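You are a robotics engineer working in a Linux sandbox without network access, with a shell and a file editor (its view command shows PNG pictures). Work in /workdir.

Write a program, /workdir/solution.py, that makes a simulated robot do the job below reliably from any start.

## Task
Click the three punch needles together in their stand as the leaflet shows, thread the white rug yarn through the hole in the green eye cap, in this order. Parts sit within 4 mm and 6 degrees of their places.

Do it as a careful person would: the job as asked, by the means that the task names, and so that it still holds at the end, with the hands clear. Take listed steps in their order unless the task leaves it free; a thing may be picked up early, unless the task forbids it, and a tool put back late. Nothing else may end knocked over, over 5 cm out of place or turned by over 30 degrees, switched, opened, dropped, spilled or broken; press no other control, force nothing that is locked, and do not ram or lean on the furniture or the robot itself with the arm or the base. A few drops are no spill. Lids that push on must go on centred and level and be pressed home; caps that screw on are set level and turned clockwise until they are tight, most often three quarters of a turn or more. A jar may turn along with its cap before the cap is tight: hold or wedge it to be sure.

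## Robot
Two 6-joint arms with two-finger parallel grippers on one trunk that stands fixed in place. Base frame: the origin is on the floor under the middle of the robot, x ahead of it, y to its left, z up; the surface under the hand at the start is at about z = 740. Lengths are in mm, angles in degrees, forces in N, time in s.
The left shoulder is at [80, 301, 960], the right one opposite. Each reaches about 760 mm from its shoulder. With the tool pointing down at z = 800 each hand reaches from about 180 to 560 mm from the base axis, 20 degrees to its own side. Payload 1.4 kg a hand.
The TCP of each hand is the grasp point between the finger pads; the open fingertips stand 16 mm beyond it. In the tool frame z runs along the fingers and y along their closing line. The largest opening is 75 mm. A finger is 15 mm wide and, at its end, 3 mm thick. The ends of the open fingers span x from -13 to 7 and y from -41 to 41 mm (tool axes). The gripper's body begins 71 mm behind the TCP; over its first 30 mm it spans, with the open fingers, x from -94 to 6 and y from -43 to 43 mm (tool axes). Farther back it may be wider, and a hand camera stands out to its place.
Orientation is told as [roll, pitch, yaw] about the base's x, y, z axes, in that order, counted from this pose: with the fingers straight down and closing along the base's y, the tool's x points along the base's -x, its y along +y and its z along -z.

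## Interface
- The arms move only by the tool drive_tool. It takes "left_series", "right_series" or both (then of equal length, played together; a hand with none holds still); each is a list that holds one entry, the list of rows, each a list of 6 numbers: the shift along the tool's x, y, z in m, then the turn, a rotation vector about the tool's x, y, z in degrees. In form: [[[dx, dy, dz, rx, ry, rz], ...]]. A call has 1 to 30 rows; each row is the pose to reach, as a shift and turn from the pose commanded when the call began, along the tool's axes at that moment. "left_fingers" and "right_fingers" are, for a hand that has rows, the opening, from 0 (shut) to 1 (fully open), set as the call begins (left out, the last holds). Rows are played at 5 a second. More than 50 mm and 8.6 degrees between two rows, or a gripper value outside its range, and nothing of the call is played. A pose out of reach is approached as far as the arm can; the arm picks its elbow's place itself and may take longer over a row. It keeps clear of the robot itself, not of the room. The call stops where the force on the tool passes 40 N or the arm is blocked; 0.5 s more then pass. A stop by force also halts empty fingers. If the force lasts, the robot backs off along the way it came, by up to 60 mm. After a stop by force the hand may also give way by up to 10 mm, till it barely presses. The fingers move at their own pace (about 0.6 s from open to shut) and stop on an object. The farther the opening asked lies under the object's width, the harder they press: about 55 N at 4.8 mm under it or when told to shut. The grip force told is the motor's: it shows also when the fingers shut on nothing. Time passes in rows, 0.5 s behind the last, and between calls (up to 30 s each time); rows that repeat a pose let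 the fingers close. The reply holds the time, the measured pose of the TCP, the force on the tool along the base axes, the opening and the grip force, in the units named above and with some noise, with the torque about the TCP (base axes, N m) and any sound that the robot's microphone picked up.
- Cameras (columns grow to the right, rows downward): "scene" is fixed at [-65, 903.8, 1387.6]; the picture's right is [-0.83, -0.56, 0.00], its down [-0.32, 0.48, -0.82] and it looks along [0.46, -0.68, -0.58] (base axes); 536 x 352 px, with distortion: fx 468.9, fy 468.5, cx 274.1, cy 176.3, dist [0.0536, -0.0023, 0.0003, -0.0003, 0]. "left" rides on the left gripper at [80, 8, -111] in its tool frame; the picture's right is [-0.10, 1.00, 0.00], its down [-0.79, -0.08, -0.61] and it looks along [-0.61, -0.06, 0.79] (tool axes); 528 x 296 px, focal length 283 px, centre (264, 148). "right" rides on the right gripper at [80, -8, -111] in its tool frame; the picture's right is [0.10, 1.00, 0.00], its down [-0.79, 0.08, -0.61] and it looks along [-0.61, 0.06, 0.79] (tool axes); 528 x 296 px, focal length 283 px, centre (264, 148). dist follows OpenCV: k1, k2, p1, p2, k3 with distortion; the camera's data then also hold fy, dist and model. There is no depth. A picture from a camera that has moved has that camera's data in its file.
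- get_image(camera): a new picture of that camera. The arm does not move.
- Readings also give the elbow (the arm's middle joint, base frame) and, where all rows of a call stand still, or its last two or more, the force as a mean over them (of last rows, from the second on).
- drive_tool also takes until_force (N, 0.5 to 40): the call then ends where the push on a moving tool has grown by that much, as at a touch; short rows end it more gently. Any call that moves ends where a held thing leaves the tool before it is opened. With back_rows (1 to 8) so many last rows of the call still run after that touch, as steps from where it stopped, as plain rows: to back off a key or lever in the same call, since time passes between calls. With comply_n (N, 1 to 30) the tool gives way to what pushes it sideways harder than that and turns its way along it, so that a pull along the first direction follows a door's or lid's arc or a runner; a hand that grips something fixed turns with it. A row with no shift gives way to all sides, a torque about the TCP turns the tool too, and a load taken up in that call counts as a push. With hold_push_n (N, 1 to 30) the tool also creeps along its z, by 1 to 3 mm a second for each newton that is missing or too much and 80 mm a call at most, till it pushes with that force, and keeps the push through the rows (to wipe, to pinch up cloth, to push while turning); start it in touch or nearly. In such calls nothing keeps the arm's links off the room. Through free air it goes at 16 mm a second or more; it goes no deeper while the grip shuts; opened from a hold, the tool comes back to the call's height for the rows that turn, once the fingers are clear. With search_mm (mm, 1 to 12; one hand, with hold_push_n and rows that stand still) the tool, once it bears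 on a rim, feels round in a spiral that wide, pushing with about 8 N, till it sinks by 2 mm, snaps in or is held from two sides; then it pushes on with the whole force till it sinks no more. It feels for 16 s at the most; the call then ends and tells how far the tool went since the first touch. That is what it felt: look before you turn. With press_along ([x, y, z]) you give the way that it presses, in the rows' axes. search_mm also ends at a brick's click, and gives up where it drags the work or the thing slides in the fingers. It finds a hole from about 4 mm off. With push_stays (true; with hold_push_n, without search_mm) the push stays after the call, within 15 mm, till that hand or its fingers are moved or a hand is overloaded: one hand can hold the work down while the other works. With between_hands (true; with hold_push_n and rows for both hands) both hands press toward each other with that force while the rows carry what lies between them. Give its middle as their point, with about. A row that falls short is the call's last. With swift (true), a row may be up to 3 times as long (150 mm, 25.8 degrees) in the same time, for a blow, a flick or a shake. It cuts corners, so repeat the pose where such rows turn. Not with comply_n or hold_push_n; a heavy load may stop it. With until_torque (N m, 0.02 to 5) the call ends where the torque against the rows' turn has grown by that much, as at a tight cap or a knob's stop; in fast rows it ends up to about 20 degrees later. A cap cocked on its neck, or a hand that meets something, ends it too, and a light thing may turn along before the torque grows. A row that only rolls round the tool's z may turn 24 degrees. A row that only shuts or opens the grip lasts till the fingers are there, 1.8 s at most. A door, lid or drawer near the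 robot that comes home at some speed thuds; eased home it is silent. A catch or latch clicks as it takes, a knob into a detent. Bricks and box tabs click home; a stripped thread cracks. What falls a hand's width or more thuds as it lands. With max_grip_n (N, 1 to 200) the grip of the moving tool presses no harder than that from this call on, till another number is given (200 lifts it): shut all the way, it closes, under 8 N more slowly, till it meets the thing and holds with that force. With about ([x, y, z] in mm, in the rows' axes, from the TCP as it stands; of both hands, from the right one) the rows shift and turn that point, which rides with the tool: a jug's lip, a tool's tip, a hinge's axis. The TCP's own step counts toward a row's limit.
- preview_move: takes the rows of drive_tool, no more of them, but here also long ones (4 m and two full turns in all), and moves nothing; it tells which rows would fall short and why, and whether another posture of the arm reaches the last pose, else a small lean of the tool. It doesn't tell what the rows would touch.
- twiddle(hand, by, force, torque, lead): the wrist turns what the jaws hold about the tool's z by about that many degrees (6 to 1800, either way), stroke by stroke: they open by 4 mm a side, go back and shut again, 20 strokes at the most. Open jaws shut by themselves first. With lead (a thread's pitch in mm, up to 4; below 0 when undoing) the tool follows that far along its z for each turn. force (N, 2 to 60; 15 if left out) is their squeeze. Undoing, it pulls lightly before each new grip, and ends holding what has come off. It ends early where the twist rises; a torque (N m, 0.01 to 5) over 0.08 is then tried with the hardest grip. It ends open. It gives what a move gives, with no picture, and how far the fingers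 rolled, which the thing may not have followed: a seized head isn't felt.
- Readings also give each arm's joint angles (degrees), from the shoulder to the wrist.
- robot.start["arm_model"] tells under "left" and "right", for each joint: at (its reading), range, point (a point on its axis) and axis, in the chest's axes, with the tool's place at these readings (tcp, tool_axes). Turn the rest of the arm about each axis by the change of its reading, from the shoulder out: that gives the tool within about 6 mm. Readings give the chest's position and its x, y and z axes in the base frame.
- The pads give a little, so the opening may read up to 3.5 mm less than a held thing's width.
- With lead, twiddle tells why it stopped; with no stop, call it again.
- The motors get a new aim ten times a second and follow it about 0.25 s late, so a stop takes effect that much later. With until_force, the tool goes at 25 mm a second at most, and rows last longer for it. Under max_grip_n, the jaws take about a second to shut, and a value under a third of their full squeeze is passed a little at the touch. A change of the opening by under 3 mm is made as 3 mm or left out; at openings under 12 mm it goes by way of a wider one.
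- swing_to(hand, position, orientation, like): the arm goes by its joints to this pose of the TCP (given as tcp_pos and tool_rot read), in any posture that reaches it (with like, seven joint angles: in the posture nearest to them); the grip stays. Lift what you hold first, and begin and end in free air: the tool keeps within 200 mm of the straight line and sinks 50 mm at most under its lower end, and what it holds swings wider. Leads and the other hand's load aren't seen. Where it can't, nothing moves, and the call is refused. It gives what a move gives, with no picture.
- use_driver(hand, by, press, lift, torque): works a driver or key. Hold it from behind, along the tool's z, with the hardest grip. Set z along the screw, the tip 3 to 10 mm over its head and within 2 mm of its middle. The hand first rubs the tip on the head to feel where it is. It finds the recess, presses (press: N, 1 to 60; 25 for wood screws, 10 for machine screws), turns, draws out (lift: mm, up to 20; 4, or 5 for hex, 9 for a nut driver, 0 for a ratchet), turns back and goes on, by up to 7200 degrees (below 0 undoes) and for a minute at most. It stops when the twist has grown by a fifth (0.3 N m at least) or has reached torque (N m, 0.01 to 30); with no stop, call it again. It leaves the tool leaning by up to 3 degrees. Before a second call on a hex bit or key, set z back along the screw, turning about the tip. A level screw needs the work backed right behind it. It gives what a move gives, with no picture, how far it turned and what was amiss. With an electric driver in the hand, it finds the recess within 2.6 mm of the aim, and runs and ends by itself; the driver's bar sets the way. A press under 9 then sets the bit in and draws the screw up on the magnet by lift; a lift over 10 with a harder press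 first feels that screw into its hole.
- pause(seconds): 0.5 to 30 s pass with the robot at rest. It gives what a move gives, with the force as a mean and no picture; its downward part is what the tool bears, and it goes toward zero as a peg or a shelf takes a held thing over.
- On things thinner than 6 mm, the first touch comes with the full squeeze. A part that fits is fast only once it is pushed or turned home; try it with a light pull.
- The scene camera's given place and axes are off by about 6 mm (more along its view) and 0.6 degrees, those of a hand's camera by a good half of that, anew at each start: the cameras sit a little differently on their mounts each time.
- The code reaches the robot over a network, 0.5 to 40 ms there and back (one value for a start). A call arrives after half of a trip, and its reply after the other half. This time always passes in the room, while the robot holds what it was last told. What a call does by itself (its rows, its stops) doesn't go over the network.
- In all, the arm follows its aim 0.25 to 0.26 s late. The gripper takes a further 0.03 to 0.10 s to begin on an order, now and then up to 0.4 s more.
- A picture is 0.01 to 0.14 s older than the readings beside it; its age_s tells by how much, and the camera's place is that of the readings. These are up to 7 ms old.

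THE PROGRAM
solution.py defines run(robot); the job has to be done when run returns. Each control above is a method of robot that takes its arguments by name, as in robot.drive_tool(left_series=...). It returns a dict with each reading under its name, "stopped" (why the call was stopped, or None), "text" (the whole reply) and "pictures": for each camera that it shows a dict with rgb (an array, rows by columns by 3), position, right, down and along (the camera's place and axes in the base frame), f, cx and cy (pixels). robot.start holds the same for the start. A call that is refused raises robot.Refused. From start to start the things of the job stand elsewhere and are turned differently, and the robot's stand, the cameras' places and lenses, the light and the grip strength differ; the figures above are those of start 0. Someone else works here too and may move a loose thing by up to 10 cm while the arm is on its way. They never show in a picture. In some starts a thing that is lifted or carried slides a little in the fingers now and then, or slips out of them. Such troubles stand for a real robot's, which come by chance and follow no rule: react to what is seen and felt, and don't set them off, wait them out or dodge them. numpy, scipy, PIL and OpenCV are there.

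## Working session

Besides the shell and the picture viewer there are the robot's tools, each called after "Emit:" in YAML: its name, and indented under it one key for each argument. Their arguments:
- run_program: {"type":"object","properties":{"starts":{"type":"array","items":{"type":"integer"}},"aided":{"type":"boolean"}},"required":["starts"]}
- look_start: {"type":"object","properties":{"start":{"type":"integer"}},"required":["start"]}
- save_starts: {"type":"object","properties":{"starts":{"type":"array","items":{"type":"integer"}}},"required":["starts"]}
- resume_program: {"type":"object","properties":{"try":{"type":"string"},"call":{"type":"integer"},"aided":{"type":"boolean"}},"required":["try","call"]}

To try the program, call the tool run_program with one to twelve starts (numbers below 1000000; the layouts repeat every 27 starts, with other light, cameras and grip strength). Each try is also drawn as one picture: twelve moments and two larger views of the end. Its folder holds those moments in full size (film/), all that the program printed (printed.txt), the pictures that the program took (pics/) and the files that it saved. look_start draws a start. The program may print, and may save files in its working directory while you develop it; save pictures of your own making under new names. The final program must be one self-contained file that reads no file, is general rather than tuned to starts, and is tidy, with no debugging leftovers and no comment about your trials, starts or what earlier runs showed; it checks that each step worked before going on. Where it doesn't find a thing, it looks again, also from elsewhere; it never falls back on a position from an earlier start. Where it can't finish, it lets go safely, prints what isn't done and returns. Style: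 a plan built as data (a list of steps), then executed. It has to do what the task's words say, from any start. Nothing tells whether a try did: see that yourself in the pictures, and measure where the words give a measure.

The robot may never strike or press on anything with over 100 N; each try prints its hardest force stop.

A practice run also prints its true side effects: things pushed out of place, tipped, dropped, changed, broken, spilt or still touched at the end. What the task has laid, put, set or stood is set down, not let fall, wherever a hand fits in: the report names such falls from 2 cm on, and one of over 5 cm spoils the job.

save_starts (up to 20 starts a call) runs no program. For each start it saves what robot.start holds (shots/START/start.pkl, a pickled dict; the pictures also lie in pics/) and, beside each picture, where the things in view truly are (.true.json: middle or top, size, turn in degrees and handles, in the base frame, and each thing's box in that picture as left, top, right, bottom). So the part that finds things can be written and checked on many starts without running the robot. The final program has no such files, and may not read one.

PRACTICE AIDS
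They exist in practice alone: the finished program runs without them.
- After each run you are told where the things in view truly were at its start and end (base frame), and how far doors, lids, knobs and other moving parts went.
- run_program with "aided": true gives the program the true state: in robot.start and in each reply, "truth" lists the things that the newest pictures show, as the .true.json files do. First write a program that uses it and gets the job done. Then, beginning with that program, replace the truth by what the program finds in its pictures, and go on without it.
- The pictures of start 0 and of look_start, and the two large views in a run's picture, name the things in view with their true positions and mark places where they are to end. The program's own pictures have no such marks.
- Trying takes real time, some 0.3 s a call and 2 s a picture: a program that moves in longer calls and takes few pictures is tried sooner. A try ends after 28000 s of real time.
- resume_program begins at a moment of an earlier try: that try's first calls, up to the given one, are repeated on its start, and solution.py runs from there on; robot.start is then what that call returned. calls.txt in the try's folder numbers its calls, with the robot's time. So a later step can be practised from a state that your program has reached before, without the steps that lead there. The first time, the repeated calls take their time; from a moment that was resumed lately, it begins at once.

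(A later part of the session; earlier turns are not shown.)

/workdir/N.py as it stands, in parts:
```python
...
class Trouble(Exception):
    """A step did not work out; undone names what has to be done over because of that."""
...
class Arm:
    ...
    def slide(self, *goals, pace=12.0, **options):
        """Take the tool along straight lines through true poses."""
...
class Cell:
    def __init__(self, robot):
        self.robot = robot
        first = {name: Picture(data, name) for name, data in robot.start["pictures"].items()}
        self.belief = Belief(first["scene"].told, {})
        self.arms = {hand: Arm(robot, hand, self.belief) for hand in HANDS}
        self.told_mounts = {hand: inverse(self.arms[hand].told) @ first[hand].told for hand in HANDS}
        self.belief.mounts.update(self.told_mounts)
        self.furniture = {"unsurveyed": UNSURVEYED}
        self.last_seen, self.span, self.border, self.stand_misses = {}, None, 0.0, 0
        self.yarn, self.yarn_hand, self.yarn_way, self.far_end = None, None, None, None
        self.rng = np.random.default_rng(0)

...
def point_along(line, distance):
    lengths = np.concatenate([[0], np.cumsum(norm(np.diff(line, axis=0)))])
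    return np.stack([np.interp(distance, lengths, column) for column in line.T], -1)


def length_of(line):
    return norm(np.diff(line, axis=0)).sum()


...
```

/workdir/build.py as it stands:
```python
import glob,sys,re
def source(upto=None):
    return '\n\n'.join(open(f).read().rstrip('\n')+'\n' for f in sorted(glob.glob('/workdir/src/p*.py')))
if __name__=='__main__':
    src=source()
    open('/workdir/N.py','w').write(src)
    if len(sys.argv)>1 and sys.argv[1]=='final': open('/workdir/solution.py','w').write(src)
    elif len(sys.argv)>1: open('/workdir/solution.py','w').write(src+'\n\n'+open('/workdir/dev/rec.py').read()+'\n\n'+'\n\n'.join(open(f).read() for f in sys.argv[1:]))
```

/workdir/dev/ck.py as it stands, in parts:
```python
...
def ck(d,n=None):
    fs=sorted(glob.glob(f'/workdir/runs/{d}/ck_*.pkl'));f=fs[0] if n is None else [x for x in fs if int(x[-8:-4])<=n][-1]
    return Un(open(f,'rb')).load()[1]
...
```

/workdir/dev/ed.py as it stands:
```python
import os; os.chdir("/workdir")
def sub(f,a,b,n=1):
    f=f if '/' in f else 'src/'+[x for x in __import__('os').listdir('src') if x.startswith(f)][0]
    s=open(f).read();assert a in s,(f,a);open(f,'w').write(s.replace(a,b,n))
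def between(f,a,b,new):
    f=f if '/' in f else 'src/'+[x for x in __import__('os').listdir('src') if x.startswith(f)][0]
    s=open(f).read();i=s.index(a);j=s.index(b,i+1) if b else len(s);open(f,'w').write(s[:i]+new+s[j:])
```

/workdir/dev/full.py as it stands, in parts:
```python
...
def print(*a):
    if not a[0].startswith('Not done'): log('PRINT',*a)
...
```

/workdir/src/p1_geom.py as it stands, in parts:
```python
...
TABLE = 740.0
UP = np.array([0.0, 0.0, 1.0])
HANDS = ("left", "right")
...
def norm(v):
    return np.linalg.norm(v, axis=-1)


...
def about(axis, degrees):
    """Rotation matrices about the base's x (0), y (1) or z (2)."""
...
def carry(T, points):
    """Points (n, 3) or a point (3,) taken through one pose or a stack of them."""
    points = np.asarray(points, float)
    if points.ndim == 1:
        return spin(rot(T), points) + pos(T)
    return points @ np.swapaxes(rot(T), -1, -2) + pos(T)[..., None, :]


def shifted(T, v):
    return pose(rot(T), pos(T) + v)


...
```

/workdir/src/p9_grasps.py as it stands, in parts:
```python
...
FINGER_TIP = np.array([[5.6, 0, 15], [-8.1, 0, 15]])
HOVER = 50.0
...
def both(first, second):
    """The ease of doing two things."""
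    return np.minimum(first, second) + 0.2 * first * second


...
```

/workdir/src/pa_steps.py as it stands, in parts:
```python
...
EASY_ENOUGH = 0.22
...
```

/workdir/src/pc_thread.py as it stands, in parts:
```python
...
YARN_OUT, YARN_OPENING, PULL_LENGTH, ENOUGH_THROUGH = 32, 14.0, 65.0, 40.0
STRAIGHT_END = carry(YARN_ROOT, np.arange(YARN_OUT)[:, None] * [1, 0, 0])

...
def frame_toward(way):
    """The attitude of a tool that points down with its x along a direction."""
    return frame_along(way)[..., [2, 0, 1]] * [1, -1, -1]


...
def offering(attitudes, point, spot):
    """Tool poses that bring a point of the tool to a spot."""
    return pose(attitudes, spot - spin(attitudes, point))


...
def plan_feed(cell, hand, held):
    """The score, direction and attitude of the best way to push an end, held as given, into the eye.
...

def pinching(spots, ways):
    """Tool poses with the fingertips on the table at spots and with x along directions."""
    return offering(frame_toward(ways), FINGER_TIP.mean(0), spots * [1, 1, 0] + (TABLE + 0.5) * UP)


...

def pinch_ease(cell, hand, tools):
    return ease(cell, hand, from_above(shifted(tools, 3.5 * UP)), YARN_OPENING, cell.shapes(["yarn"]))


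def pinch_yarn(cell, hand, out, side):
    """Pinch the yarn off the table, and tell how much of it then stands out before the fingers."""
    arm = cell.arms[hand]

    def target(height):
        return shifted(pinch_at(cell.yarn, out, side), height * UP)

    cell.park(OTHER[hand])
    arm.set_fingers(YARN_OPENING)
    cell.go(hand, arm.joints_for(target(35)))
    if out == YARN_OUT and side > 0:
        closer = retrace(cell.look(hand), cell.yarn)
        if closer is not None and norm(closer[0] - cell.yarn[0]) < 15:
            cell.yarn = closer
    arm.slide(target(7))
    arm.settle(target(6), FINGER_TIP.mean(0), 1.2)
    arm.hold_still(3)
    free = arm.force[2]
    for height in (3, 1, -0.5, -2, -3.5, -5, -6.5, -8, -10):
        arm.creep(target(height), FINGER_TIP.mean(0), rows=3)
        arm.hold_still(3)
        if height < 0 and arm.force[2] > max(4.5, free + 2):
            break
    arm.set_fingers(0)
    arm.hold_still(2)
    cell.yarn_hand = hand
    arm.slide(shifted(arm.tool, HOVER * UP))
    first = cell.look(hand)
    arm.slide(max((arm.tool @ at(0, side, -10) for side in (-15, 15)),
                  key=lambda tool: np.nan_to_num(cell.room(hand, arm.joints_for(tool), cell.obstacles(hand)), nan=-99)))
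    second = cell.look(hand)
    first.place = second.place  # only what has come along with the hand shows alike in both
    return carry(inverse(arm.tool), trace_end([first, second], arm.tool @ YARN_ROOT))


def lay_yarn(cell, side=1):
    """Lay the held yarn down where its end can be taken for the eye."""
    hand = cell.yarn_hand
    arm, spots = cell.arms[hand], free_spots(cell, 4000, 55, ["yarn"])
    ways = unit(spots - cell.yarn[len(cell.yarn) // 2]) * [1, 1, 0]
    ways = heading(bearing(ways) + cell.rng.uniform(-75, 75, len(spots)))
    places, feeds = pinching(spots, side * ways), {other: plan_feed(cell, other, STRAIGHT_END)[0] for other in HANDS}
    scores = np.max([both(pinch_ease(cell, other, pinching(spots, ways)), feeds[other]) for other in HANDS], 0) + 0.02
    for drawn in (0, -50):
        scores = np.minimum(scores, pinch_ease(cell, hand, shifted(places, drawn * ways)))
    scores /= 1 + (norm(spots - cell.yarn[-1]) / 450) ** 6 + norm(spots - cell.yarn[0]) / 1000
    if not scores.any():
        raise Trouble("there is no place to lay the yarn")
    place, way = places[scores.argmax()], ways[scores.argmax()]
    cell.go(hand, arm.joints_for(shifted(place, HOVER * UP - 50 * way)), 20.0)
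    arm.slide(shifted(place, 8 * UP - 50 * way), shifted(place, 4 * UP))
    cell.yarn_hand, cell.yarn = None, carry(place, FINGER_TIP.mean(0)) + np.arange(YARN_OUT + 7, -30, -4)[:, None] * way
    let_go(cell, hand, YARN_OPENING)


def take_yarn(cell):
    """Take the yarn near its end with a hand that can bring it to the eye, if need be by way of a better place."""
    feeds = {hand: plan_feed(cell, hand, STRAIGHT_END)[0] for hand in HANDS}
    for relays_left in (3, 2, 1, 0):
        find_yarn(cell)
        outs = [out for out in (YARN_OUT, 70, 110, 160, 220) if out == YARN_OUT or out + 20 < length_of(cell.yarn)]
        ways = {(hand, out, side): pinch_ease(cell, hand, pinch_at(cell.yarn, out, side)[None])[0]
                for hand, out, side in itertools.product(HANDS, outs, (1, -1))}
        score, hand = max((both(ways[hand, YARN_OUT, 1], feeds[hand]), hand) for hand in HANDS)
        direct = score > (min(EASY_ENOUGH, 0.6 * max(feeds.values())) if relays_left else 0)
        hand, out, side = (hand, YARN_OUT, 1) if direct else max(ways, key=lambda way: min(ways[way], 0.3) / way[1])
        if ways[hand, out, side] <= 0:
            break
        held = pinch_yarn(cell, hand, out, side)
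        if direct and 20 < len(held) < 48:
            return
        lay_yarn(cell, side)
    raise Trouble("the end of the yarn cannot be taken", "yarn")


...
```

```bash
cd /workdir && cat src/pd_plan.py src/p2_room.py src/p4_things.py
```

```text
# ---------------------------------------------------------------- the plan

TRIES = 6


@dataclass
class Step:
    words: str
    action: callable
    subject: str = None  # when this is undone, so is the step
    arguments: tuple = ()
    stage: str = ""  # within a stage, the steps on one subject need not wait for those on another
    needed: bool = True
    done: bool = False
    failures: int = 0


def finish(cell):
    for hand in HANDS:
        cell.park(hand)


def make_plan(cell):
    """The leaflet's steps, each for the three needles, the hardest to get at first; then the yarn."""
    def remoteness(colour):
        return carry(cell.place("stand"), [*HOLES[colour], 0])[0] + 40 * (colour == "blue")

    plan, colours = [Step("find the stand", find_stand, "stand")], sorted(COLOURS, key=remoteness, reverse=True)
    for kind in KINDS:
        if kind == "handle":
            loose = [(f"{colours[k]} handle", colours[:k]) for k in (1, 2)] + [(f"{colour} cap", colours) for colour in colours]
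            plan += [Step(f"lay the {name} handy", make_handy, None, (name, before), needed=False) for name, before in loose]
        for name in (f"{colour} {kind}" for colour in colours):
            plan.append(Step(f"put the {name} in its place", set_in_place, name, (name,), kind))
            if kind != "point":
                plan.append(Step(f"click the {name} home", click, name, (name,), kind))
            if kind == "cap":
                plan.append(Step(f"turn the eye of the {name} across the stand", square_eye, name, (name,), kind))
    return plan + [Step("take the end of the yarn", take_yarn, "yarn"),
                   Step("push the yarn into the green eye", feed_yarn, "yarn"),
                   Step("draw the yarn through the green eye", draw_yarn, "yarn"),
                   Step("check the threaded eye", check_eye, "yarn"),
                   Step("take the hands away", finish)]


def put_aside(cell, name):
    """Lay a held part down wherever it can be taken again."""
    hand = cell.parent(name)
    check_hold(cell, name)
    places, scores = relay_places(cell, name, seat_table(cell, name))
    for height in (0, 5, 12):
        score, place = plan_laying(cell, hand, name, cell.belief.relative(name), 0, shifted(places, height * UP), scores)
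        if score > 0:
            return lay_down(cell, name, place)
    raise Trouble(f"there is no place to lay the {name}")


def back_off(cell, hand, empty):
    """Lift a hand out from among the things; an empty one close to the other arm goes the way that parts them most."""
    arm, other = cell.arms[hand], cell.arm_shapes(OTHER[hand])
    ways = np.array([HOVER * UP, HOVER / 3 * UP])
    if empty and clearance(*cell.arm_balls(hand, arm.q, cell.hand_balls(hand)), other).min() < 40:
        ways = unit(cell.rng.normal(size=(150, 3)) + 0.5 * UP) * HOVER
        q = arm.joints_for(shifted(arm.tool, np.array([0.15, 0.5, 1])[:, None, None] * ways))
        ways = ways[np.argsort(-np.nan_to_num(cell.room(hand, q, cell.obstacles(hand), reach=60).sum(0), nan=-999))]
    elif pos(arm.tool)[2] > STAND_TOP + 150:
        return
    for way in ways[joint_room(arm.joints_for(shifted(arm.tool, ways))) > 0][:1]:
        arm.slide(shifted(arm.tool, way), pace=8)


def clear_hand(cell, hand):
    """Leave a hand empty and out of the way, with what it held laid down."""
    arm = cell.arms[hand]
    if np.abs(arm.q - PARK).max() < 3:
        return
    if cell.yarn_hand == hand and cell.far_end is not None:
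        return leave_yarn(cell, hand)
    empty = not cell.held_by(hand) and cell.yarn_hand != hand
    if empty and arm.opening == 0 and arm.gap > 2:
        arm.set_fingers(arm.gap + 16)
    back_off(cell, hand, empty)
    for name in cell.held_by(hand):
        put_aside(cell, name)
    if cell.yarn_hand == hand:
        lay_yarn(cell)
    cell.park(hand)


def recover(cell):
    """Clear both hands, trying again where that goes wrong itself."""
    for hand in sorted(HANDS, key=lambda hand: bool(cell.held_by(hand)) or cell.yarn_hand == hand) * 3:
        try:
            clear_hand(cell, hand)
        except (Trouble, cell.robot.Refused) as trouble:
            print(f"While clearing the {hand} hand: {trouble}")


def next_step(plan):
    """The first step that is not done; one that has failed twice lets the others of its stage go first."""
    waiting = [step for step in plan if not step.done and (step.needed or step.failures < 2)]
    ready = [step for k, step in enumerate(waiting) if k == 0 or step.stage and step.stage == waiting[0].stage
             and all(earlier.subject != step.subject for earlier in waiting[:k])]
    return min(ready, key=lambda step: step.failures // 2, default=None)


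def execute(cell, plan):
    """Do the steps, until all are done or one keeps failing; tells whether all are."""
    while step := next_step(plan):
        if step.failures >= TRIES:
            return False
        try:
            step.action(cell, *step.arguments)
            step.done = True
        except (Trouble, cell.robot.Refused) as trouble:
            print(f"Could not {step.words}: {trouble}")
            step.failures += 1
            undone = {getattr(trouble, "undone", None), "yarn" if cell.far_end is None else None} - {None}
            recover(cell)
            for other in plan:
                other.done &= other.subject not in undone
    return True


def run(robot):
    cell = Cell(robot)
    plan = [Step("look the table over", survey)]
    if execute(cell, plan):
        plan += make_plan(cell)
        execute(cell, plan)
    for step in plan:
        if step.needed and not step.done:
            print(f"Not done: {step.words}")
# ---------------------------------------------------------------- clearance

@dataclass
class Box:
    place: np.ndarray
    size: np.ndarray

    def distance(self, points):
        d = np.abs((points - pos(self.place)) @ rot(self.place)) - np.asarray(self.size) / 2
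        return norm(np.maximum(d, 0)) + np.minimum(d.max(-1), 0)

    def bounds(self):
        return pos(self.place), norm(np.asarray(self.size)) / 2

    def hides(self, eyes, points):
        """Whether it stands between each of some eyes and each of some points."""
        eyes, points = carry(inverse(self.place), eyes)[:, None], carry(inverse(self.place), points)
        near, far = ((side * self.size - eyes) / (points - eyes + 1e-9) for side in (-0.5, 0.5))
        return np.minimum(near, far).max(-1) < np.minimum(np.maximum(near, far).min(-1), 1)


@dataclass
class Rod:
    start: np.ndarray
    end: np.ndarray
    radius: float

    def distance(self, points):
        along = self.end - self.start
        t = np.clip((points - self.start) @ along / max(along @ along, 1e-9), 0, 1)
        return norm(points - self.start - t[..., None] * along) - self.radius

    def bounds(self):
        return (self.start + self.end) / 2, norm(self.end - self.start) / 2 + self.radius


@dataclass
class Lathe:
    """A stack of cylinders (low, high, radius) about the z of its place."""
    place: np.ndarray
    stages: np.ndarray

    def distance(self, points):
        local = (points - pos(self.place)) @ rot(self.place)
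        low, high, radius = self.stages.T
        out = np.hypot(local[..., :1], local[..., 1:2]) - radius
        along = np.maximum(low - local[..., 2:], local[..., 2:] - high)
        return (np.hypot(np.maximum(out, 0), np.maximum(along, 0)) + np.minimum(np.maximum(out, along), 0)).min(-1)

    def bounds(self):
        return pos(self.place), math.hypot(np.abs(self.stages[:, :2]).max(), self.stages[:, 2].max())


FINGER_SECTIONS = (  # z, least and greatest x, thickness
    (15.2, -8.3, 5.8, 2.6), (9, -12.5, 6.3, 3.4), (1, -18, 6.8, 4.4), (-7, -23, 7.3, 5.4), (-15, -28, 7.6, 6.5),
    (-26, -36, 7.6, 11.3), (-40, -46, 7.6, 17.3), (-52, -66, 7.6, 22), (-62, -94, 7.6, 23))


def gripper_balls(hand, gap):
    """Balls (x, y, z, radius) that outline the gripper in its tool frame."""
    balls = []
    for z, back, front, thick in FINGER_SECTIONS:
        for x in np.linspace(back, front, 2 + int((front - back) / (10 if z > -20 else 20))):
            balls += [(x, s * (gap / 2 + y), z, 0) for s in (-1, 1) for y in (0, thick)]
    for x, y in itertools.product((-82, -57, -31, -6), (-31, -10, 10, 31)):
        balls += [(x, y, -74, 13), (x, y, -88, 13)]
    balls += [(-44, 0, z, 31) for z in (-115, -145, -175)]
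    balls += [(x, 8 * SIDE[hand], -115, 7) for x in (0, 20, 40, 60)]
    balls += [(88, 8 * SIDE[hand], -121, 22)]
    return np.array(balls, float)


def link_balls(hand, q):
    """Centres and radii of balls that outline the arm's links, from the wrist to the shoulder."""
    shoulder, elbow, pitch, wrist, link, _ = arm_chain(hand, q)
    centres = [wrist + spin(link, [x, 0, 0]) for x in (45.0, 75.0)] + [wrist, (wrist + pitch) / 2, pitch]
    centres += [pitch + f * (elbow - pitch) for f in (0.2, 0.4, 0.6, 0.8, 1)]
    centres += [shoulder + f * (elbow - shoulder) for f in (0.75, 0.5)]
    return np.stack(centres, -2), np.array([42.0, 42, 38, 38, 46, 42, 42, 44, 50, 60, 45, 45])


def arm_shapes(hand, q, tool, gap):
    """An arm as an obstacle to the other one."""
    shoulder, elbow, pitch, wrist, link, _ = arm_chain(hand, q)
    camera = carry(tool, [88, 8 * SIDE[hand], -121])
    return [Rod(shoulder, elbow, 55), Rod(elbow, pitch, 56), Rod(pitch, wrist, 46),
            Rod(wrist, wrist + spin(link, [70.0, 0, 0]), 46), Rod(wrist, carry(tool, [-44, 0, -120]), 33),
            Rod(carry(tool, [-20, 0, -115]), camera, 8), Rod(camera, camera, 22)] + finger_boxes(tool, gap)


def finger_boxes(tool, gap):
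    boxes = [Box(tool @ at(-44, 0, -80), np.array([100, max(86, gap + 46), 38]))]
    for (z0, *_), (z1, back, front, thick) in zip(FINGER_SECTIONS, FINGER_SECTIONS[1:]):
        size = np.array([front - back, gap + 2 * thick, z0 - z1])
        boxes.append(Box(tool @ at((back + front) / 2, 0, (z0 + z1) / 2), size))
    return boxes


TRUNK = [Box(at(z=817), np.array([320.0, 870, 66])), *(Rod(arm_base(hand) - 120 * UP, arm_base(hand), 50) for hand in HANDS)]


def clearance(points, radii, obstacles, reach=60.0):
    """Distance of each ball to the obstacles, up to reach."""
    flat = points.reshape(-1, 3)
    room, sizes = np.full(len(flat), float(reach)), np.resize(radii, len(flat))
    squares = np.sum(flat**2, -1)
    for shape in obstacles:
        centre, size = shape.bounds()
        near = squares - 2 * flat @ centre + centre @ centre < (size + reach + sizes) ** 2
        if near.any():
            room[near] = np.minimum(room[near], shape.distance(flat[near]) - sizes[near])
    return room.reshape(points.shape[:-1])


def body_room(hand, q, balls):
    """How far an arm with these balls at its hand stays from the robot's trunk and its own upper arm."""
    shoulder, elbow, *_, tool = arm_chain(hand, q)
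    links, radii = link_balls(hand, q)
    balls = balls[(balls[:, 3] > 0) | (np.arange(len(balls)) % 5 == 0)]
    points, radii = np.concatenate([carry(tool, balls[:, :3]), links[..., :-2, :]], -2), np.append(balls[:, 3], radii[:-2])
    way, along = (points - shoulder[..., None, :])[..., :-6, :], unit(elbow - shoulder)[..., None, :]
    beside = norm(way - np.clip(np.sum(way * along, -1, keepdims=True), 0, UPPER_ARM) * along) - radii[:-6] - 55
    return np.minimum(clearance(points, radii, TRUNK, 30).min(-1), beside.min(-1))
# ---------------------------------------------------------------- the things of the job

STAND_SIZE = np.array([240.0, 90.0, 46.0])
STAND_TOP = TABLE + STAND_SIZE[2]
BLOCK_SIZE = np.array([160.0, 48.0, 40.0])
HOLES = {"red": (-75.0, 8.0), "blue": (0.0, 8.0), "green": (75.0, 8.0)}
NEEDLE = {"red": 27.0, "blue": 31.0, "green": 34.0}
KINDS = ("point", "handle", "cap")
EYE_CENTRE, EYE_RADIUS = 13.0, 5.5
EYED = "green cap"


@dataclass
class Thing:
    """A rigid thing: what the cameras look for and the room it takes; its z is up when assembled."""
    name: str
    kind: str
    colour: str
    drums: list
    stages: np.ndarray = None

    def shape(self, place):
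        if self.stages is None:
            return Box(place @ at(z=-STAND_SIZE[2] / 2), STAND_SIZE)
        return Lathe(place, self.stages)

    def middles(self):
        return np.array([(*drum.at, (drum.low + drum.high) / 2) for drum in self.drums])

    def trace(self, picture, place, span, shapes=()):
        own = [] if self.stages is None else [Lathe(place, self.stages + [0.4, -0.4, -0.8])]
        return Edges(picture, place, self.drums, span, [*shapes, *own])

    def lowest(self, place):
        """The height of its lowest point."""
        rise = place[..., 2, 2, None]
        low, high, radius = self.stages.T
        return place[..., 2, 3] + (np.minimum(low * rise, high * rise) - radius * np.sqrt(1.000001 - rise**2)).min(-1)


def make_part(kind, colour):
    if kind == "point":
        tip = -7 - NEEDLE[colour]
        drums = [Drum(colour, -6.8, 6.8, 7.6), Drum("grey", tip + 2, -8, 1.5, "rod"), Drum("grey", 8, 16, 3, "rod")]
        stages = [(tip, -7, 1.5), (-7, 7, 8), (7, 17, 3)]
    elif kind == "handle":
        drums = [Drum(colour, -6.5, 9.5, 9.8, "band"), Drum(colour, -36.5, -32.3, 14.4, "band", slants=(48, 180))]
        stages = [(-45, -40, 7), (-40, -36.5, 11), (-36.5, -32.3, 14.4), (-32.3, -26, 11), (-26, -6.5, 8.6),
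                  (-6.5, 9.5, 9.8), (9.5, 31, 8.4), (31, 38, 11.5), (38, 45, 5)]
    else:
        drums = [Drum(colour, -6.2, 6.2, 12.1, bevel=1)]
        stages = [(-6.5, 6.5, 12), (6.5, 19.5, 1.5)]
    return Thing(f"{colour} {kind}", kind, colour, drums, np.array(stages, float))


PARTS = {part.name: part for part in (make_part(kind, colour) for kind in KINDS for colour in COLOURS)}
STAND = Thing("stand", "stand", "", [Drum(colour, 0, 0, radius, "disc", HOLES[colour], bare=bare) for colour in COLOURS
                                     for radius, bare in ((18, False), (9, True))])
THINGS = {"stand": STAND, **PARTS}


def part_balls(part, place):
    """Balls that cover a part."""
    balls = []
    for low, high, radius in part.stages:
        inset = min(radius, (high - low) / 2)
        for z in np.linspace(low + inset, high - inset, 1 + int((high - low) / 7)):
            if radius < 1.6 * inset:
                balls.append((0, 0, z, radius))
            else:
                balls += [(*heading(a)[:2] * (radius - inset), z, inset) for a in range(0, 360, 45)]
    balls = np.array(balls, float)
    return np.column_stack([carry(place, balls[:, :3]), balls[:, 3]])


def eye_roll(picture, place, colour):
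    """The roll that turns a cap's x along the hole of its eye; unlike yarn, the ring ends before the cap's rim."""
    rgb = cv2.GaussianBlur(picture.rgb, (0, 0), 0.5)
    steel = np.clip(1.2 - 2.2 * (rgb.max(-1) - rgb.min(-1)) / (rgb.max(-1) + 25), 0, 1) - picture.likeness(colour)
    ring = EYE_CENTRE * UP + EYE_RADIUS * heading(np.arange(-50.0, 231, 10))[:, [2, 0, 1]]
    ends = np.array([(0, y, EYE_CENTRE - 3) for y in both_ways(8.3, 9.4, 10.5)])
    rolls, shifts = np.arange(-90.0, 90, 1.5), np.array(list(itertools.product(np.linspace(-1.2, 1.2, 5), repeat=2)))
    scores = sum(weight * lookup(steel, picture.project(carry(rolled(place, rolls), points)) + shifts[:, None, None]).mean(-1)
                 for points, weight in ((ring, 1), (ring + [2.6, 0, 0], -0.25), (ring - [2.6, 0, 0], -0.25), (ends, -0.4)))
    return rolls[ndimage.gaussian_filter1d(scores.max(0), 2, mode="wrap").argmax()]
```

```bash
cd /workdir && cat src/pb_yarn.py; cat dev/ck.py; cat dev/full.py
```

```text
# ---------------------------------------------------------------- finding the yarn

YARN_LEVEL = TABLE + 1.5


def strands(picture, width):
    """From 0 to 1, where a picture shows a white line on something darker, about so many pixels wide."""
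    blue = cv2.GaussianBlur(picture.rgb[..., 2], (0, 0), 0.25 * width)
    size = 2 * round(width) + 3
    ground = cv2.morphologyEx(blue, cv2.MORPH_OPEN, cv2.getStructuringElement(cv2.MORPH_ELLIPSE, (size, size)))
    return np.clip(2.5 * (blue - ground) / (ground + 25) - 0.15, 0, 1) * paleness(picture) ** 0.5


def follow_strand(value, start, direction, step, most=1000.0):
    """Points along a line on the table, as far as value(points) shows it."""
    path, turns = [start], np.arange(-44.0, 45, 4)
    while len(path) * step < most:
        ways = heading(direction + turns)
        values = value(path[-1] + ways[:, None] * step * np.array([0.7, 1.2, 1.8, 2.5])[:, None])
        k = np.argmax(values.mean(-1) * (1 - (turns / 90) ** 2))
        if values[k].max() < 0.22:
            break
        path.append(path[-1] + step * ways[k])
        direction += turns[k]
    path = np.array(path)
    return path[:1 + max([0, *np.flatnonzero(value(path) > 0.22)])]


def strand_through(value, seed, step):
    """The whole line that passes through a point."""
    directions = np.arange(0.0, 180, 10)
    probes = seed + heading(directions)[:, None] * step * np.linspace(-3, 3, 9)[:, None]
    direction = directions[value(probes).mean(-1).argmax()]
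    return np.vstack([follow_strand(value, seed, direction + 180, step)[:0:-1], follow_strand(value, seed, direction, step)])


def spot_yarn(pictures, shapes):
    """The yarn on the table as a line of points that begins at its free end, or None."""
    total = weights = 0
    for picture in pictures:
        line, weight = in_plan(picture, strands(picture, 2.5), YARN_LEVEL, shapes)
        total, weights = total + weight**2 * line, weights + weight**2
    wood = pale_plan(pictures, TABLE) < -0.2
    plan = (total / (weights + 0.002) * (ndimage.uniform_filter(1.0 * wood, 9) > 0.3)).astype(np.float32)
    plan = np.pad(plan[1:-1, 1:-1], 1)

    def value(points):
        return lookup(plan, (points[..., :2] - PLAN_CORNER) / PLAN_STEP)

    fresh, ends = cv2.GaussianBlur(plan, (0, 0), 1.0), []
    while fresh.max() > 0.2:
        seed = plan_points(YARN_LEVEL).reshape(-1, 3)[fresh.argmax()]
        line = strand_through(value, seed, 4.0)
        for cell in np.round((line[:, :2] - PLAN_CORNER) / PLAN_STEP).astype(int):
            cv2.circle(fresh, tuple(map(int, cell)), 3, 0, -1)
        for way in (line, line[::-1]) if len(line) > 20 else ():
            ahead = way[0] + heading(bearing(way[0] - way[3]) + np.arange(-60, 61, 15)) * np.array([[[10]], [[20]], [[30]]])
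            clear = lookup(wood.astype(np.float32), (ahead[..., :2] - PLAN_CORNER) / PLAN_STEP).mean()
            ends.append((clear**2 * value(way).sum(), way))
    return max(ends, key=lambda end: end[0])[1] if ends else None


def point_along(line, distance):
    lengths = np.concatenate([[0], np.cumsum(norm(np.diff(line, axis=0)))])
    return np.stack([np.interp(distance, lengths, column) for column in line.T], -1)


def length_of(line):
    return norm(np.diff(line, axis=0)).sum()


def retrace(picture, line):
    """A line on the table as a close picture of its beginning shows it, or None."""
    image = strands(picture, 3 * picture.f[0] / norm(picture.local(line[0])))

    def value(points):
        return lookup(image, picture.project(points)) * picture.shows(points)

    near, far = point_along(line, [15, 40])
    shifts = np.array(list(itertools.product(range(-12, 13), range(-12, 13), [0])))
    fits = value(point_along(line, np.arange(15, 41, 2.5)) + shifts[:, None]).mean(-1) / (1 + norm(shifts) / 40)
    seed = point_along(line, 27) + shifts[fits.argmax()]
    found = strand_through(value, seed, 1.5)
    if length_of(found) < 35:
        return None
    k = norm(found - seed).argmin()
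    found = found if np.gradient(found, axis=0)[k] @ (far - near) > 0 else found[::-1]
    return np.vstack([found, line[norm(line - found[-1]).argmin() + 2:]]) if norm(line - found[-1]).min() < 8 else found


def find_yarn(cell):
    """Trace the yarn from close above until its end stays where it was seen before."""
    near = None if cell.yarn is None else cell.yarn[0]
    guesses = (spot_yarn(pictures, [cell.shape("stand")]) for pictures in searches(cell, near))
    for line in itertools.chain([cell.yarn], guesses):
        for _ in range(4):
            if line is None:
                break
            end, picture = line[0], cell.view(point_along(line, 15), (0, 25))
            line = retrace(picture, line)
            if line is not None and norm(line[0] - end) < 15 and picture.shows(line[0], 15):
                cell.yarn = line
                return
    raise Trouble("the end of the yarn is not to be found")


def yarn_likeness(pictures, points):
    """From 0 to 1, how well the pictures agree on yarn at points in space; before a pale ground they cannot tell."""
    value = 1
    for picture in pictures:
        width = 3 * picture.f[0] / norm(picture.local(points.reshape(-1, 3).mean(0)))
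        blind = cv2.blur(paleness(picture) * np.clip((picture.rgb.min(-1) - 60) / 100, 0, 1), (5 * round(width) + 1,) * 2)
        image = np.maximum(cv2.GaussianBlur(strands(picture, width), (0, 0), 0.25 * width), np.clip(blind - 0.4, 0, 0.25))
        value = value * np.where(picture.shows(points), lookup(image, picture.project(points)), 0.25) ** (1 / len(pictures))
    return value


def grid(lengths, reach):
    across = np.arange(-reach, reach + 0.1, 0.5)
    return np.stack(np.meshgrid(lengths, across, across, indexing="ij"), -1)


def trace_end(pictures, root, reach=14.0):
    """The yarn in space, a point for each millimetre along the x of root, from near its origin to the tip."""
    local = grid(np.arange(55.0), reach)
    value = yarn_likeness(pictures, carry(root, local))
    bends = -0.03 * np.sum(np.square(np.mgrid[-3:4, -3:4]), 0)
    totals = [-0.15 * np.sum(local[0] ** 2, -1)]
    for layer in value[1:]:
        totals.append(ndimage.grey_dilation(totals[-1], structure=bends, mode="constant", cval=-99) + layer - 0.35)
    cells = [np.unravel_index(np.argmax(totals), value.shape)]
    while cells[0][0] > 0:
        x, y, z = cells[0]
        dy, dz = np.unravel_index(np.argmax(np.pad(totals[x - 1], 3, constant_values=-99)[y:y + 7, z:z + 7] + bends), (7, 7))
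        cells.insert(0, (x - 1, y + dy - 3, z + dz - 3))
    line = local[tuple(np.transpose(cells))]
    line[:, 1:] = ndimage.gaussian_filter1d(line[:, 1:], 1.0, axis=0, mode="nearest")
    return carry(root, line)


def watch(cell, target, way, hands):
    """Two pictures of a spot, square to a direction and to each other, with nothing pale behind it."""
    pale = cell.furniture["leaflet"] + cell.furniture["skein"]

    def plain(sights):
        behind = target + sights[:, None] * np.arange(0.0, 330, 10)[:, None]
        return np.clip(clearance(behind, 0, pale, 25).min(-1) / 25, 0.1, 1) * (1 - (sights @ way) ** 2) ** 2

    first = cell.view(target, (0, 62), hands, plain)
    normal = unit(np.cross(target - pos(first.place), way))
    return [first, cell.view(target, (0, 62), (first.camera,), lambda sights: plain(sights) * np.minimum(np.abs(sights @ normal), 0.85) ** 2)]
from looks import *
import glob,plot,os
def ck(d,n=None):
    fs=sorted(glob.glob(f'/workdir/runs/{d}/ck_*.pkl'));f=fs[0] if n is None else [x for x in fs if int(x[-8:-4])<=n][-1]
    return Un(open(f,'rb')).load()[1]
def plan_image(cell,pics,s=None):
    for p in pics: cell.situate(p)
    tot=w=0
    for p in pics:
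        im,k=in_plan(p,p.rgb,TABLE+5);k=k**3;tot=tot+im*k[...,None];w=w+k[...,None]
    im=cv2.resize((tot/(w+1e-9)).clip(0,255).astype(np.uint8)[...,::-1],None,fx=1.5,fy=1.5)
    px=lambda P:np.round(((np.asarray(P)[...,:2]-PLAN_CORNER)/PLAN_STEP+.5)*1.5).astype(np.int32)
    for n,shapes in list(cell.furniture.items())+[('stand',[cell.shape('stand')])]:
        for b in shapes:
            if isinstance(b,Box): cv2.polylines(im,[cv2.convexHull(px(carry(b.place,np.array(list(itertools.product((-.5,.5),repeat=3)))*b.size)))],True,{'leaflet':(255,0,0),'skein':(0,0,255),'point block':(0,160,0),'handle rest':(255,0,255)}.get(n,(0,255,255)),1)
    for n in cell.known():
        if n in PARTS: cv2.circle(im,tuple(px(pos(cell.place(n)))),9,(0,0,0),1)
    if cell.yarn is not None: cv2.polylines(im,[px(cell.yarn)],False,(0,0,255),1);cv2.circle(im,tuple(px(cell.yarn[0])),4,(255,0,0),1)
    im=np.ascontiguousarray(np.rot90(im[:,::1][::-1],1)[:, :])
    if s is not None: cv2.putText(im,str(s),(5,20),0,.7,(0,0,255),2)
    return im
def draw_boxes(cell,p,names=None,scale=1.5):
    im=cv2.resize(p.rgb.clip(0,255).astype(np.uint8)[...,::-1],None,fx=scale,fy=scale,interpolation=cv2.INTER_CUBIC)
    C=np.array(list(itertools.product((-.5,.5),repeat=3)))
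    for n,shapes in cell.furniture.items():
        if names and n not in names: continue
        for b in shapes:
            if not isinstance(b,Box): continue
            for a,c in itertools.combinations(C,2):
                if np.abs(a-c).sum()==1:
                    P=carry(b.place,np.linspace(a,c,80)*b.size);P=P[p.local(P)[:,2]>20]
                    for u in p.project(P): cv2.circle(im,tuple(int(x) for x in np.round(np.clip((u+.5)*scale-.5,-9999,9999))),1,{'leaflet':(255,0,0),'skein':(0,0,255),'point block':(0,160,0),'handle rest':(255,0,255)}.get(n,(0,255,255)),-1)
    return im
def edge_crop(cell,p,n,half=40,scale=4):
    T=cell.belief.place(n,p.postures);o=OTHER[p.camera]
    sh=[THINGS[x].shape(cell.belief.place(x,p.postures)) for x in cell.known() if x!=n]+cell.screens()+arm_shapes(o,p.postures[o],cell.arms[o].tool,cell.arms[o].gap)
    s=cell.sight(p,n,cell.belief.doubts(p,[n])[n],sh);T=p.place@s.relative;th=cell.thing(n)
    E=th.trace(p,T,2,sh);c=carry(T,th.middles().mean(0));u=np.round(p.project(c)).astype(int);im=crop(p,c,half,scale)
    px=lambda v:tuple(int(x) for x in np.round((v-u+half+.5)*scale-.5))
    own=[] if th.stages is None else [Lathe(T,th.stages+[.4,-.4,-.8])]
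    for d in th.drums:
        P=carry(T,d.outline(carry(inverse(T),pos(p.place)))[0]);P=P[p.shows(P,3)];P=P[~hidden_by(sh+own,pos(p.place),P)]
        for v in p.project(P): cv2.circle(im,px(v),1,(0,0,255),-1)
    for v,m in zip(p.project(carry(T,E.points)),E.misses(T)): cv2.circle(im,px(v),1,(0,255,0) if abs(m)<1.1 else (0,255,255),-1)
    cv2.putText(im,f'{s.hits}/{s.looked}',(3,14),0,.5,(255,255,255),1);return im
def show_line(cell,pics,line,tag):
    ims=[]
    for p in pics:
        u=np.round(np.clip(p.project(line[len(line)//2]),0,p.size)).astype(int);h=45;s=3
        im=cv2.copyMakeBorder(p.rgb.clip(0,255).astype(np.uint8)[...,::-1],300,300,300,300,0)
        im=cv2.resize(im[u[1]+300-h:u[1]+300+h,u[0]+300-h:u[0]+300+h],None,fx=s,fy=s,interpolation=cv2.INTER_CUBIC)
        ring=np.vstack([carry(cell.place(n),EYE_CENTRE*UP+EYE_RADIUS*heading(np.arange(0,360,45.))[:,[2,0,1]]) for n in cell.known() if n.endswith('cap')])
        for P,c in ((line[::2],(0,0,255)),(ring,(0,255,255))):
            for v in p.project(P): cv2.circle(im,tuple(int(x) for x in np.round(np.clip((v-u+h+.5)*s-.5,-999,999))),1,c,-1)
        ims.append(im)
    cv2.imwrite(f'y{SHOT[0]:03d}_{tag}.png',np.vstack(ims+[0*ims[0]]*(3-len(ims))))
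CELL=[None]
def instrument():
    trace_all(['survey','locate','confirm_part','note_parts','read_eye','close_on','pick','lay_down','seat','check_place','make_handy','set_in_place','click','plan_press','square_eye','eye_error','find_yarn','pinch_yarn','lay_yarn','take_yarn','beyond_eye','feed_yarn','draw_yarn','leave_yarn','take_over','recover','put_aside','find_stand','check_eye'])
    g=globals()
    def after(name,fn):
        old=g[name]
        def new(*a,**k):
            r=old(*a,**k);fn(r,*a);return r
        g[name]=new
    ind=lambda *a:log('  '*DEPTH[0],*a)
    after('trace_end',lambda r,pics,root,*a:(show_line(CELL[0],pics,r,'trace'),ind('trace',len(r),f'{length_of(r):.0f}mm',carry(inverse(root),r[[0,len(r)//2,-1]]).round(1).tolist())))
    after('plan_feed',lambda r,cell,hand,held:ind('feed',hand,round(r[0],2),None if r[1] is None else ('out' if r[1]@eye_of(cell)[:3,0]>0 else 'in',round(angle_between(r[2][:,2],-UP)))))
    after('eye_error',lambda r,cell,n:ind('eye error',round(r,1)))
    after('best_direct',lambda r,*a:ind('direct',r.hand,r.pitch,r.roll,round(r.score,2)))
    after('find_yarn',lambda r,cell:ind('yarn end',cell.yarn[0].round(),'dir',round(bearing(cell.yarn[0]-point_along(cell.yarn,40))),'len',round(length_of(cell.yarn))))
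    after('beyond_eye',lambda r,*a:ind('beyond',None if r is None else round(length_of(r))))
    cal=g['calibrate']
    def calibrate(cell,pics):
        keep=[dict(p.__dict__,rgb=p.rgb.astype(np.uint8),maps={}) for p in pics];pickle.dump(keep,open('survey.pkl','wb'));del keep
        cal(cell,pics);log('known',len(cell.known()),'missing',set(THINGS)-set(cell.known()),'furniture',list(cell.furniture),np.round(cell.fits,2),'yarn',None if cell.yarn is None else (cell.yarn[0].round(),round(length_of(cell.yarn))))
    g['calibrate']=calibrate
    def stepped(fn):
        def call(cell,*a):
            checkpoint(cell,f'{cell.robot.n:04d}',[(s.words,s.done,s.failures) for s in PLANNED[0]]);return fn(cell,*a)
        return call
    for n in ('make_handy','set_in_place','click','square_eye','take_yarn','feed_yarn','draw_yarn','check_eye'): g[n]=stepped(g[n])
    ex=g['execute']
    def execute(cell,plan): PLANNED[0]=plan;CELL[0]=cell;return ex(cell,plan)
    g['execute']=execute
PLANNED=[[]];real_run=run
def print(*a):
    if not a[0].startswith('Not done'): log('PRINT',*a)
def run(robot):
    import builtins
    robot=Recorder(robot);instrument();t=time.process_time()
    try:
        if RESUME:
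            cell,done=restore(robot,RESUME);plan=[Step("look the table over",survey,done=True)]+make_plan(cell)
            for s in plan: s.done=any(w==s.words and d for w,d,_ in done)
            FIX(cell);execute(cell,plan)
        else: real_run(robot)
    except Exception: log(traceback.format_exc());builtins.print(traceback.format_exc()[-200:])
    left=[s.words for s in PLANNED[0] if not s.done]
    msg=f'END calls {robot.n} t {robot.last["time"]:.0f} cpu {time.process_time()-t:.0f} fails {sum(s.failures for s in PLANNED[0])} left {len(left)} {left[:1]}';log(msg);builtins.print(msg)
RESUME=None
def FIX(cell): pass
```

```bash
cd /workdir && cp -r src src_c8 && cat > /tmp/e1.py <<'EOF'
import sys; sys.path.insert(0,'/workdir/dev')
from ed import *
between('pc','def pinching(spots, ways):','def pinch_ease(', '''@dataclass
class Pinch:
    """A way to pinch the yarn off the table."""
    hand: str
    out: float  # how far from its end
    side: int  # the end then stands out on this side of the tool's x
    angles: np.ndarray  # the tool's turn from the yarn's direction, its pitch and its roll
    score: float


def pinching(spots, ways, angles=np.zeros(3)):
    """Tool poses with the fingertips on the table at spots and with x along directions, but for some angles."""
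    attitudes = frame_toward(ways) @ about(2, angles[..., 0]) @ about(1, angles[..., 1]) @ about(0, angles[..., 2])
    rise, bank = attitudes[..., 2, :1], attitudes[..., 2, 1:2]
    toward_low_corner = np.clip(20 * rise, -5, 5)
    lift = 0.5 + 7 * np.abs(rise) - toward_low_corner * rise + (YARN_OPENING / 2 + 3) * np.abs(bank)
    return offering(attitudes, FINGER_TIP.mean(0) - toward_low_corner * [1, 0, 0], spots * [1, 1, 0] + (TABLE + lift) * UP)


def pinch_at(line, out, side, angles):
    front, back = point_along(line, [out, out + 14])
    return pinching((front + back) / 2, side * (front - back), angles)


def plan_pinch(cell, hand, out, side, limits):
    """The best way for a hand to pinch the yarn at a place, as squarely as its reach allows."""
    angles = cell.rng.uniform(-1, 1, (300, 3)) * limits * np.minimum(np.linspace(0, 2, 300), 1)[:, None]
    scores = pinch_ease(cell, hand, pinch_at(cell.yarn, out, side, angles)) / (1 + norm(angles / ASKEW) ** 2)
    return Pinch(hand, out, side, angles[scores.argmax()], scores.max())


''')
sub('pc','''def pinch_yarn(cell, hand, out, side):
    """Pinch the yarn off the table, and tell how much of it then stands out before the fingers."""
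    arm = cell.arms[hand]

    def target(height):
        return shifted(pinch_at(cell.yarn, out, side), height * UP)
''','''def pinch_yarn(cell, pinch):
    """Pinch the yarn off the table, and tell how much of it then stands out before the fingers."""
    hand, arm = pinch.hand, cell.arms[pinch.hand]

    def target(height):
        return shifted(pinch_at(cell.yarn, pinch.out, pinch.side, pinch.angles), height * UP)
''')
sub('pc','if out == YARN_OUT and side > 0:','if pinch.out == YARN_OUT and pinch.side > 0:')
sub('pc','''    cell.yarn_hand = hand
    arm.slide(shifted(arm.tool, HOVER * UP))''','''    cell.yarn_hand, cell.pinch = hand, pinch
    arm.slide(shifted(arm.tool, HOVER * UP))''')
sub('pc','def lay_yarn(cell, side=1):','def lay_yarn(cell):')
sub('pc','''    places, feeds = pinching(spots, side * ways), {other: plan_feed(cell, other, STRAIGHT_END)[0] for other in HANDS}
''','''    places = pinching(spots, cell.pinch.side * ways, cell.pinch.angles * [0, 1, 0])
    feeds = {other: plan_feed(cell, other, STRAIGHT_END)[0] for other in HANDS}
''')
between('pc','''        ways = {(hand, out, side): pinch_ease''','''    raise Trouble("the end of the yarn cannot be taken"''','''        pinch = max((plan_pinch(cell, hand, YARN_OUT, 1, SQUARE) for hand in HANDS), key=lambda way: both(way.score, feeds[way.hand]))
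        direct = both(pinch.score, feeds[pinch.hand]) > (min(EASY_ENOUGH, 0.6 * max(feeds.values())) if relays_left else 0)
        if not direct:
            pinch = max((plan_pinch(cell, *way, ASKEW) for way in itertools.product(HANDS, outs, (1, -1))),
                        key=lambda way: min(way.score, 0.3) / way.out)
        if pinch.score <= 0:
            break
        held = pinch_yarn(cell, pinch)
        if direct and 20 < len(held) < 48:
            return
        lay_yarn(cell)
''')
sub('pc','STRAIGHT_END = carry(','SQUARE, ASKEW = np.array([10, 13, 9]), np.array([40, 35, 12])  # limits to the angles of a pinch: for threading, for moving the yarn\nSTRAIGHT_END = carry(')
sub('p7','self.yarn, self.yarn_hand, self.yarn_way, self.far_end = None, None, None, None','self.yarn = self.yarn_hand = self.pinch = self.yarn_way = self.far_end = None')
EOF
python3 /tmp/e1.py && python3 build.py && cat > dev/t_pinch.py <<'EOF'
from ck import *
import sys
cell=ck(sys.argv[1],int(sys.argv[2]))
print(None if cell.yarn is None else (cell.yarn[0],cell.yarn[10],length_of(cell.yarn)))
t=time.time()
for hand in HANDS:
    print(hand,'feed',plan_feed(cell,hand,STRAIGHT_END)[0], plan_pinch(cell,hand,YARN_OUT,1,SQUARE))
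    for out in (32,70,110):
        for side in (1,-1): print(plan_pinch(cell,hand,out,side,ASKEW))
print(time.time()-t)
EOF
cd dev && export OMP_NUM_THREADS=1 OPENBLAS_NUM_THREADS=1 && python3 t_pinch.py 034_start1 9990
```

```text
(array([ 582.26, -194.54,  741.5 ]), array([ 581.97, -180.09,  741.5 ]), np.float64(708.2089457666744))
left feed 0.2390827000583516 Pinch(hand='left', out=32, side=1, angles=array([0., 0., 0.]), score=np.float64(0.0))
Pinch(hand='left', out=32, side=1, angles=array([-0., -0., -0.]), score=np.float64(0.0))
Pinch(hand='left', out=32, side=-1, angles=array([-0.,  0., -0.]), score=np.float64(0.0))
Pinch(hand='left', out=70, side=1, angles=array([ 0., -0.,  0.]), score=np.float64(0.0))
Pinch(hand='left', out=70, side=-1, angles=array([-0., -0.,  0.]), score=np.float64(0.0))
Pinch(hand='left', out=110, side=1, angles=array([-0., -0., -0.]), score=np.float64(0.0))
Pinch(hand='left', out=110, side=-1, angles=array([ 0.,  0., -0.]), score=np.float64(0.0))
right feed 0.9681264243514778 Pinch(hand='right', out=32, side=1, angles=array([-7.39, -2.34,  8.23]), score=np.float64(0.2305093200221206))
Pinch(hand='right', out=32, side=1, angles=array([-20.33,  20.96,   6.95]), score=np.float64(0.4529266155862873))
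Pinch(hand='right', out=32, side=-1, angles=array([12.1 ,  7.12, -9.59]), score=np.float64(0.4212421767593574))
Pinch(hand='right', out=70, side=1, angles=array([  6.11, -32.45,   2.74]), score=np.float64(0.45009675043144004))
Pinch(hand='right', out=70, side=-1, angles=array([-22.7 ,  27.91,  -6.39]), score=np.float64(0.2688289328196292))
Pinch(hand='right', out=110, side=1, angles=array([ 39.19,  30.09, -10.22]), score=np.float64(0.06807625958609971))
Pinch(hand='right', out=110, side=-1, angles=array([-10.18,  28.45,   7.83]), score=np.float64(0.013737381303904447))
4.710695743560791
```

```bash
cd /workdir/dev && export OMP_NUM_THREADS=1 OPENBLAS_NUM_THREADS=1 && python3 t_find.py 034_start9 2>&1 | cut -c1-220 | tail -30; grep -n "PRINT" ../runs/034_start9/log.txt | cut -c1-150
```

```text
034_start9 22s | point block [-314.   19.] yaw -0 | skein [-5. -1.] yaw 2 | [0.92 0.96 0.68 0.39]
75:PRINT Could not put the blue point in its place: the blue point does not go on
139:PRINT Could not put the green point in its place: something is in the way of the left hand
157:PRINT Could not put the green point in its place: something is in the way of the left hand
218:PRINT Could not put the green point in its place: something is in the way of the left hand
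236:PRINT Could not put the green point in its place: something is in the way of the left hand
297:PRINT Could not put the green point in its place: the green point does not go on
687:PRINT Could not draw the yarn through the green eye: no free way for the right arm
```

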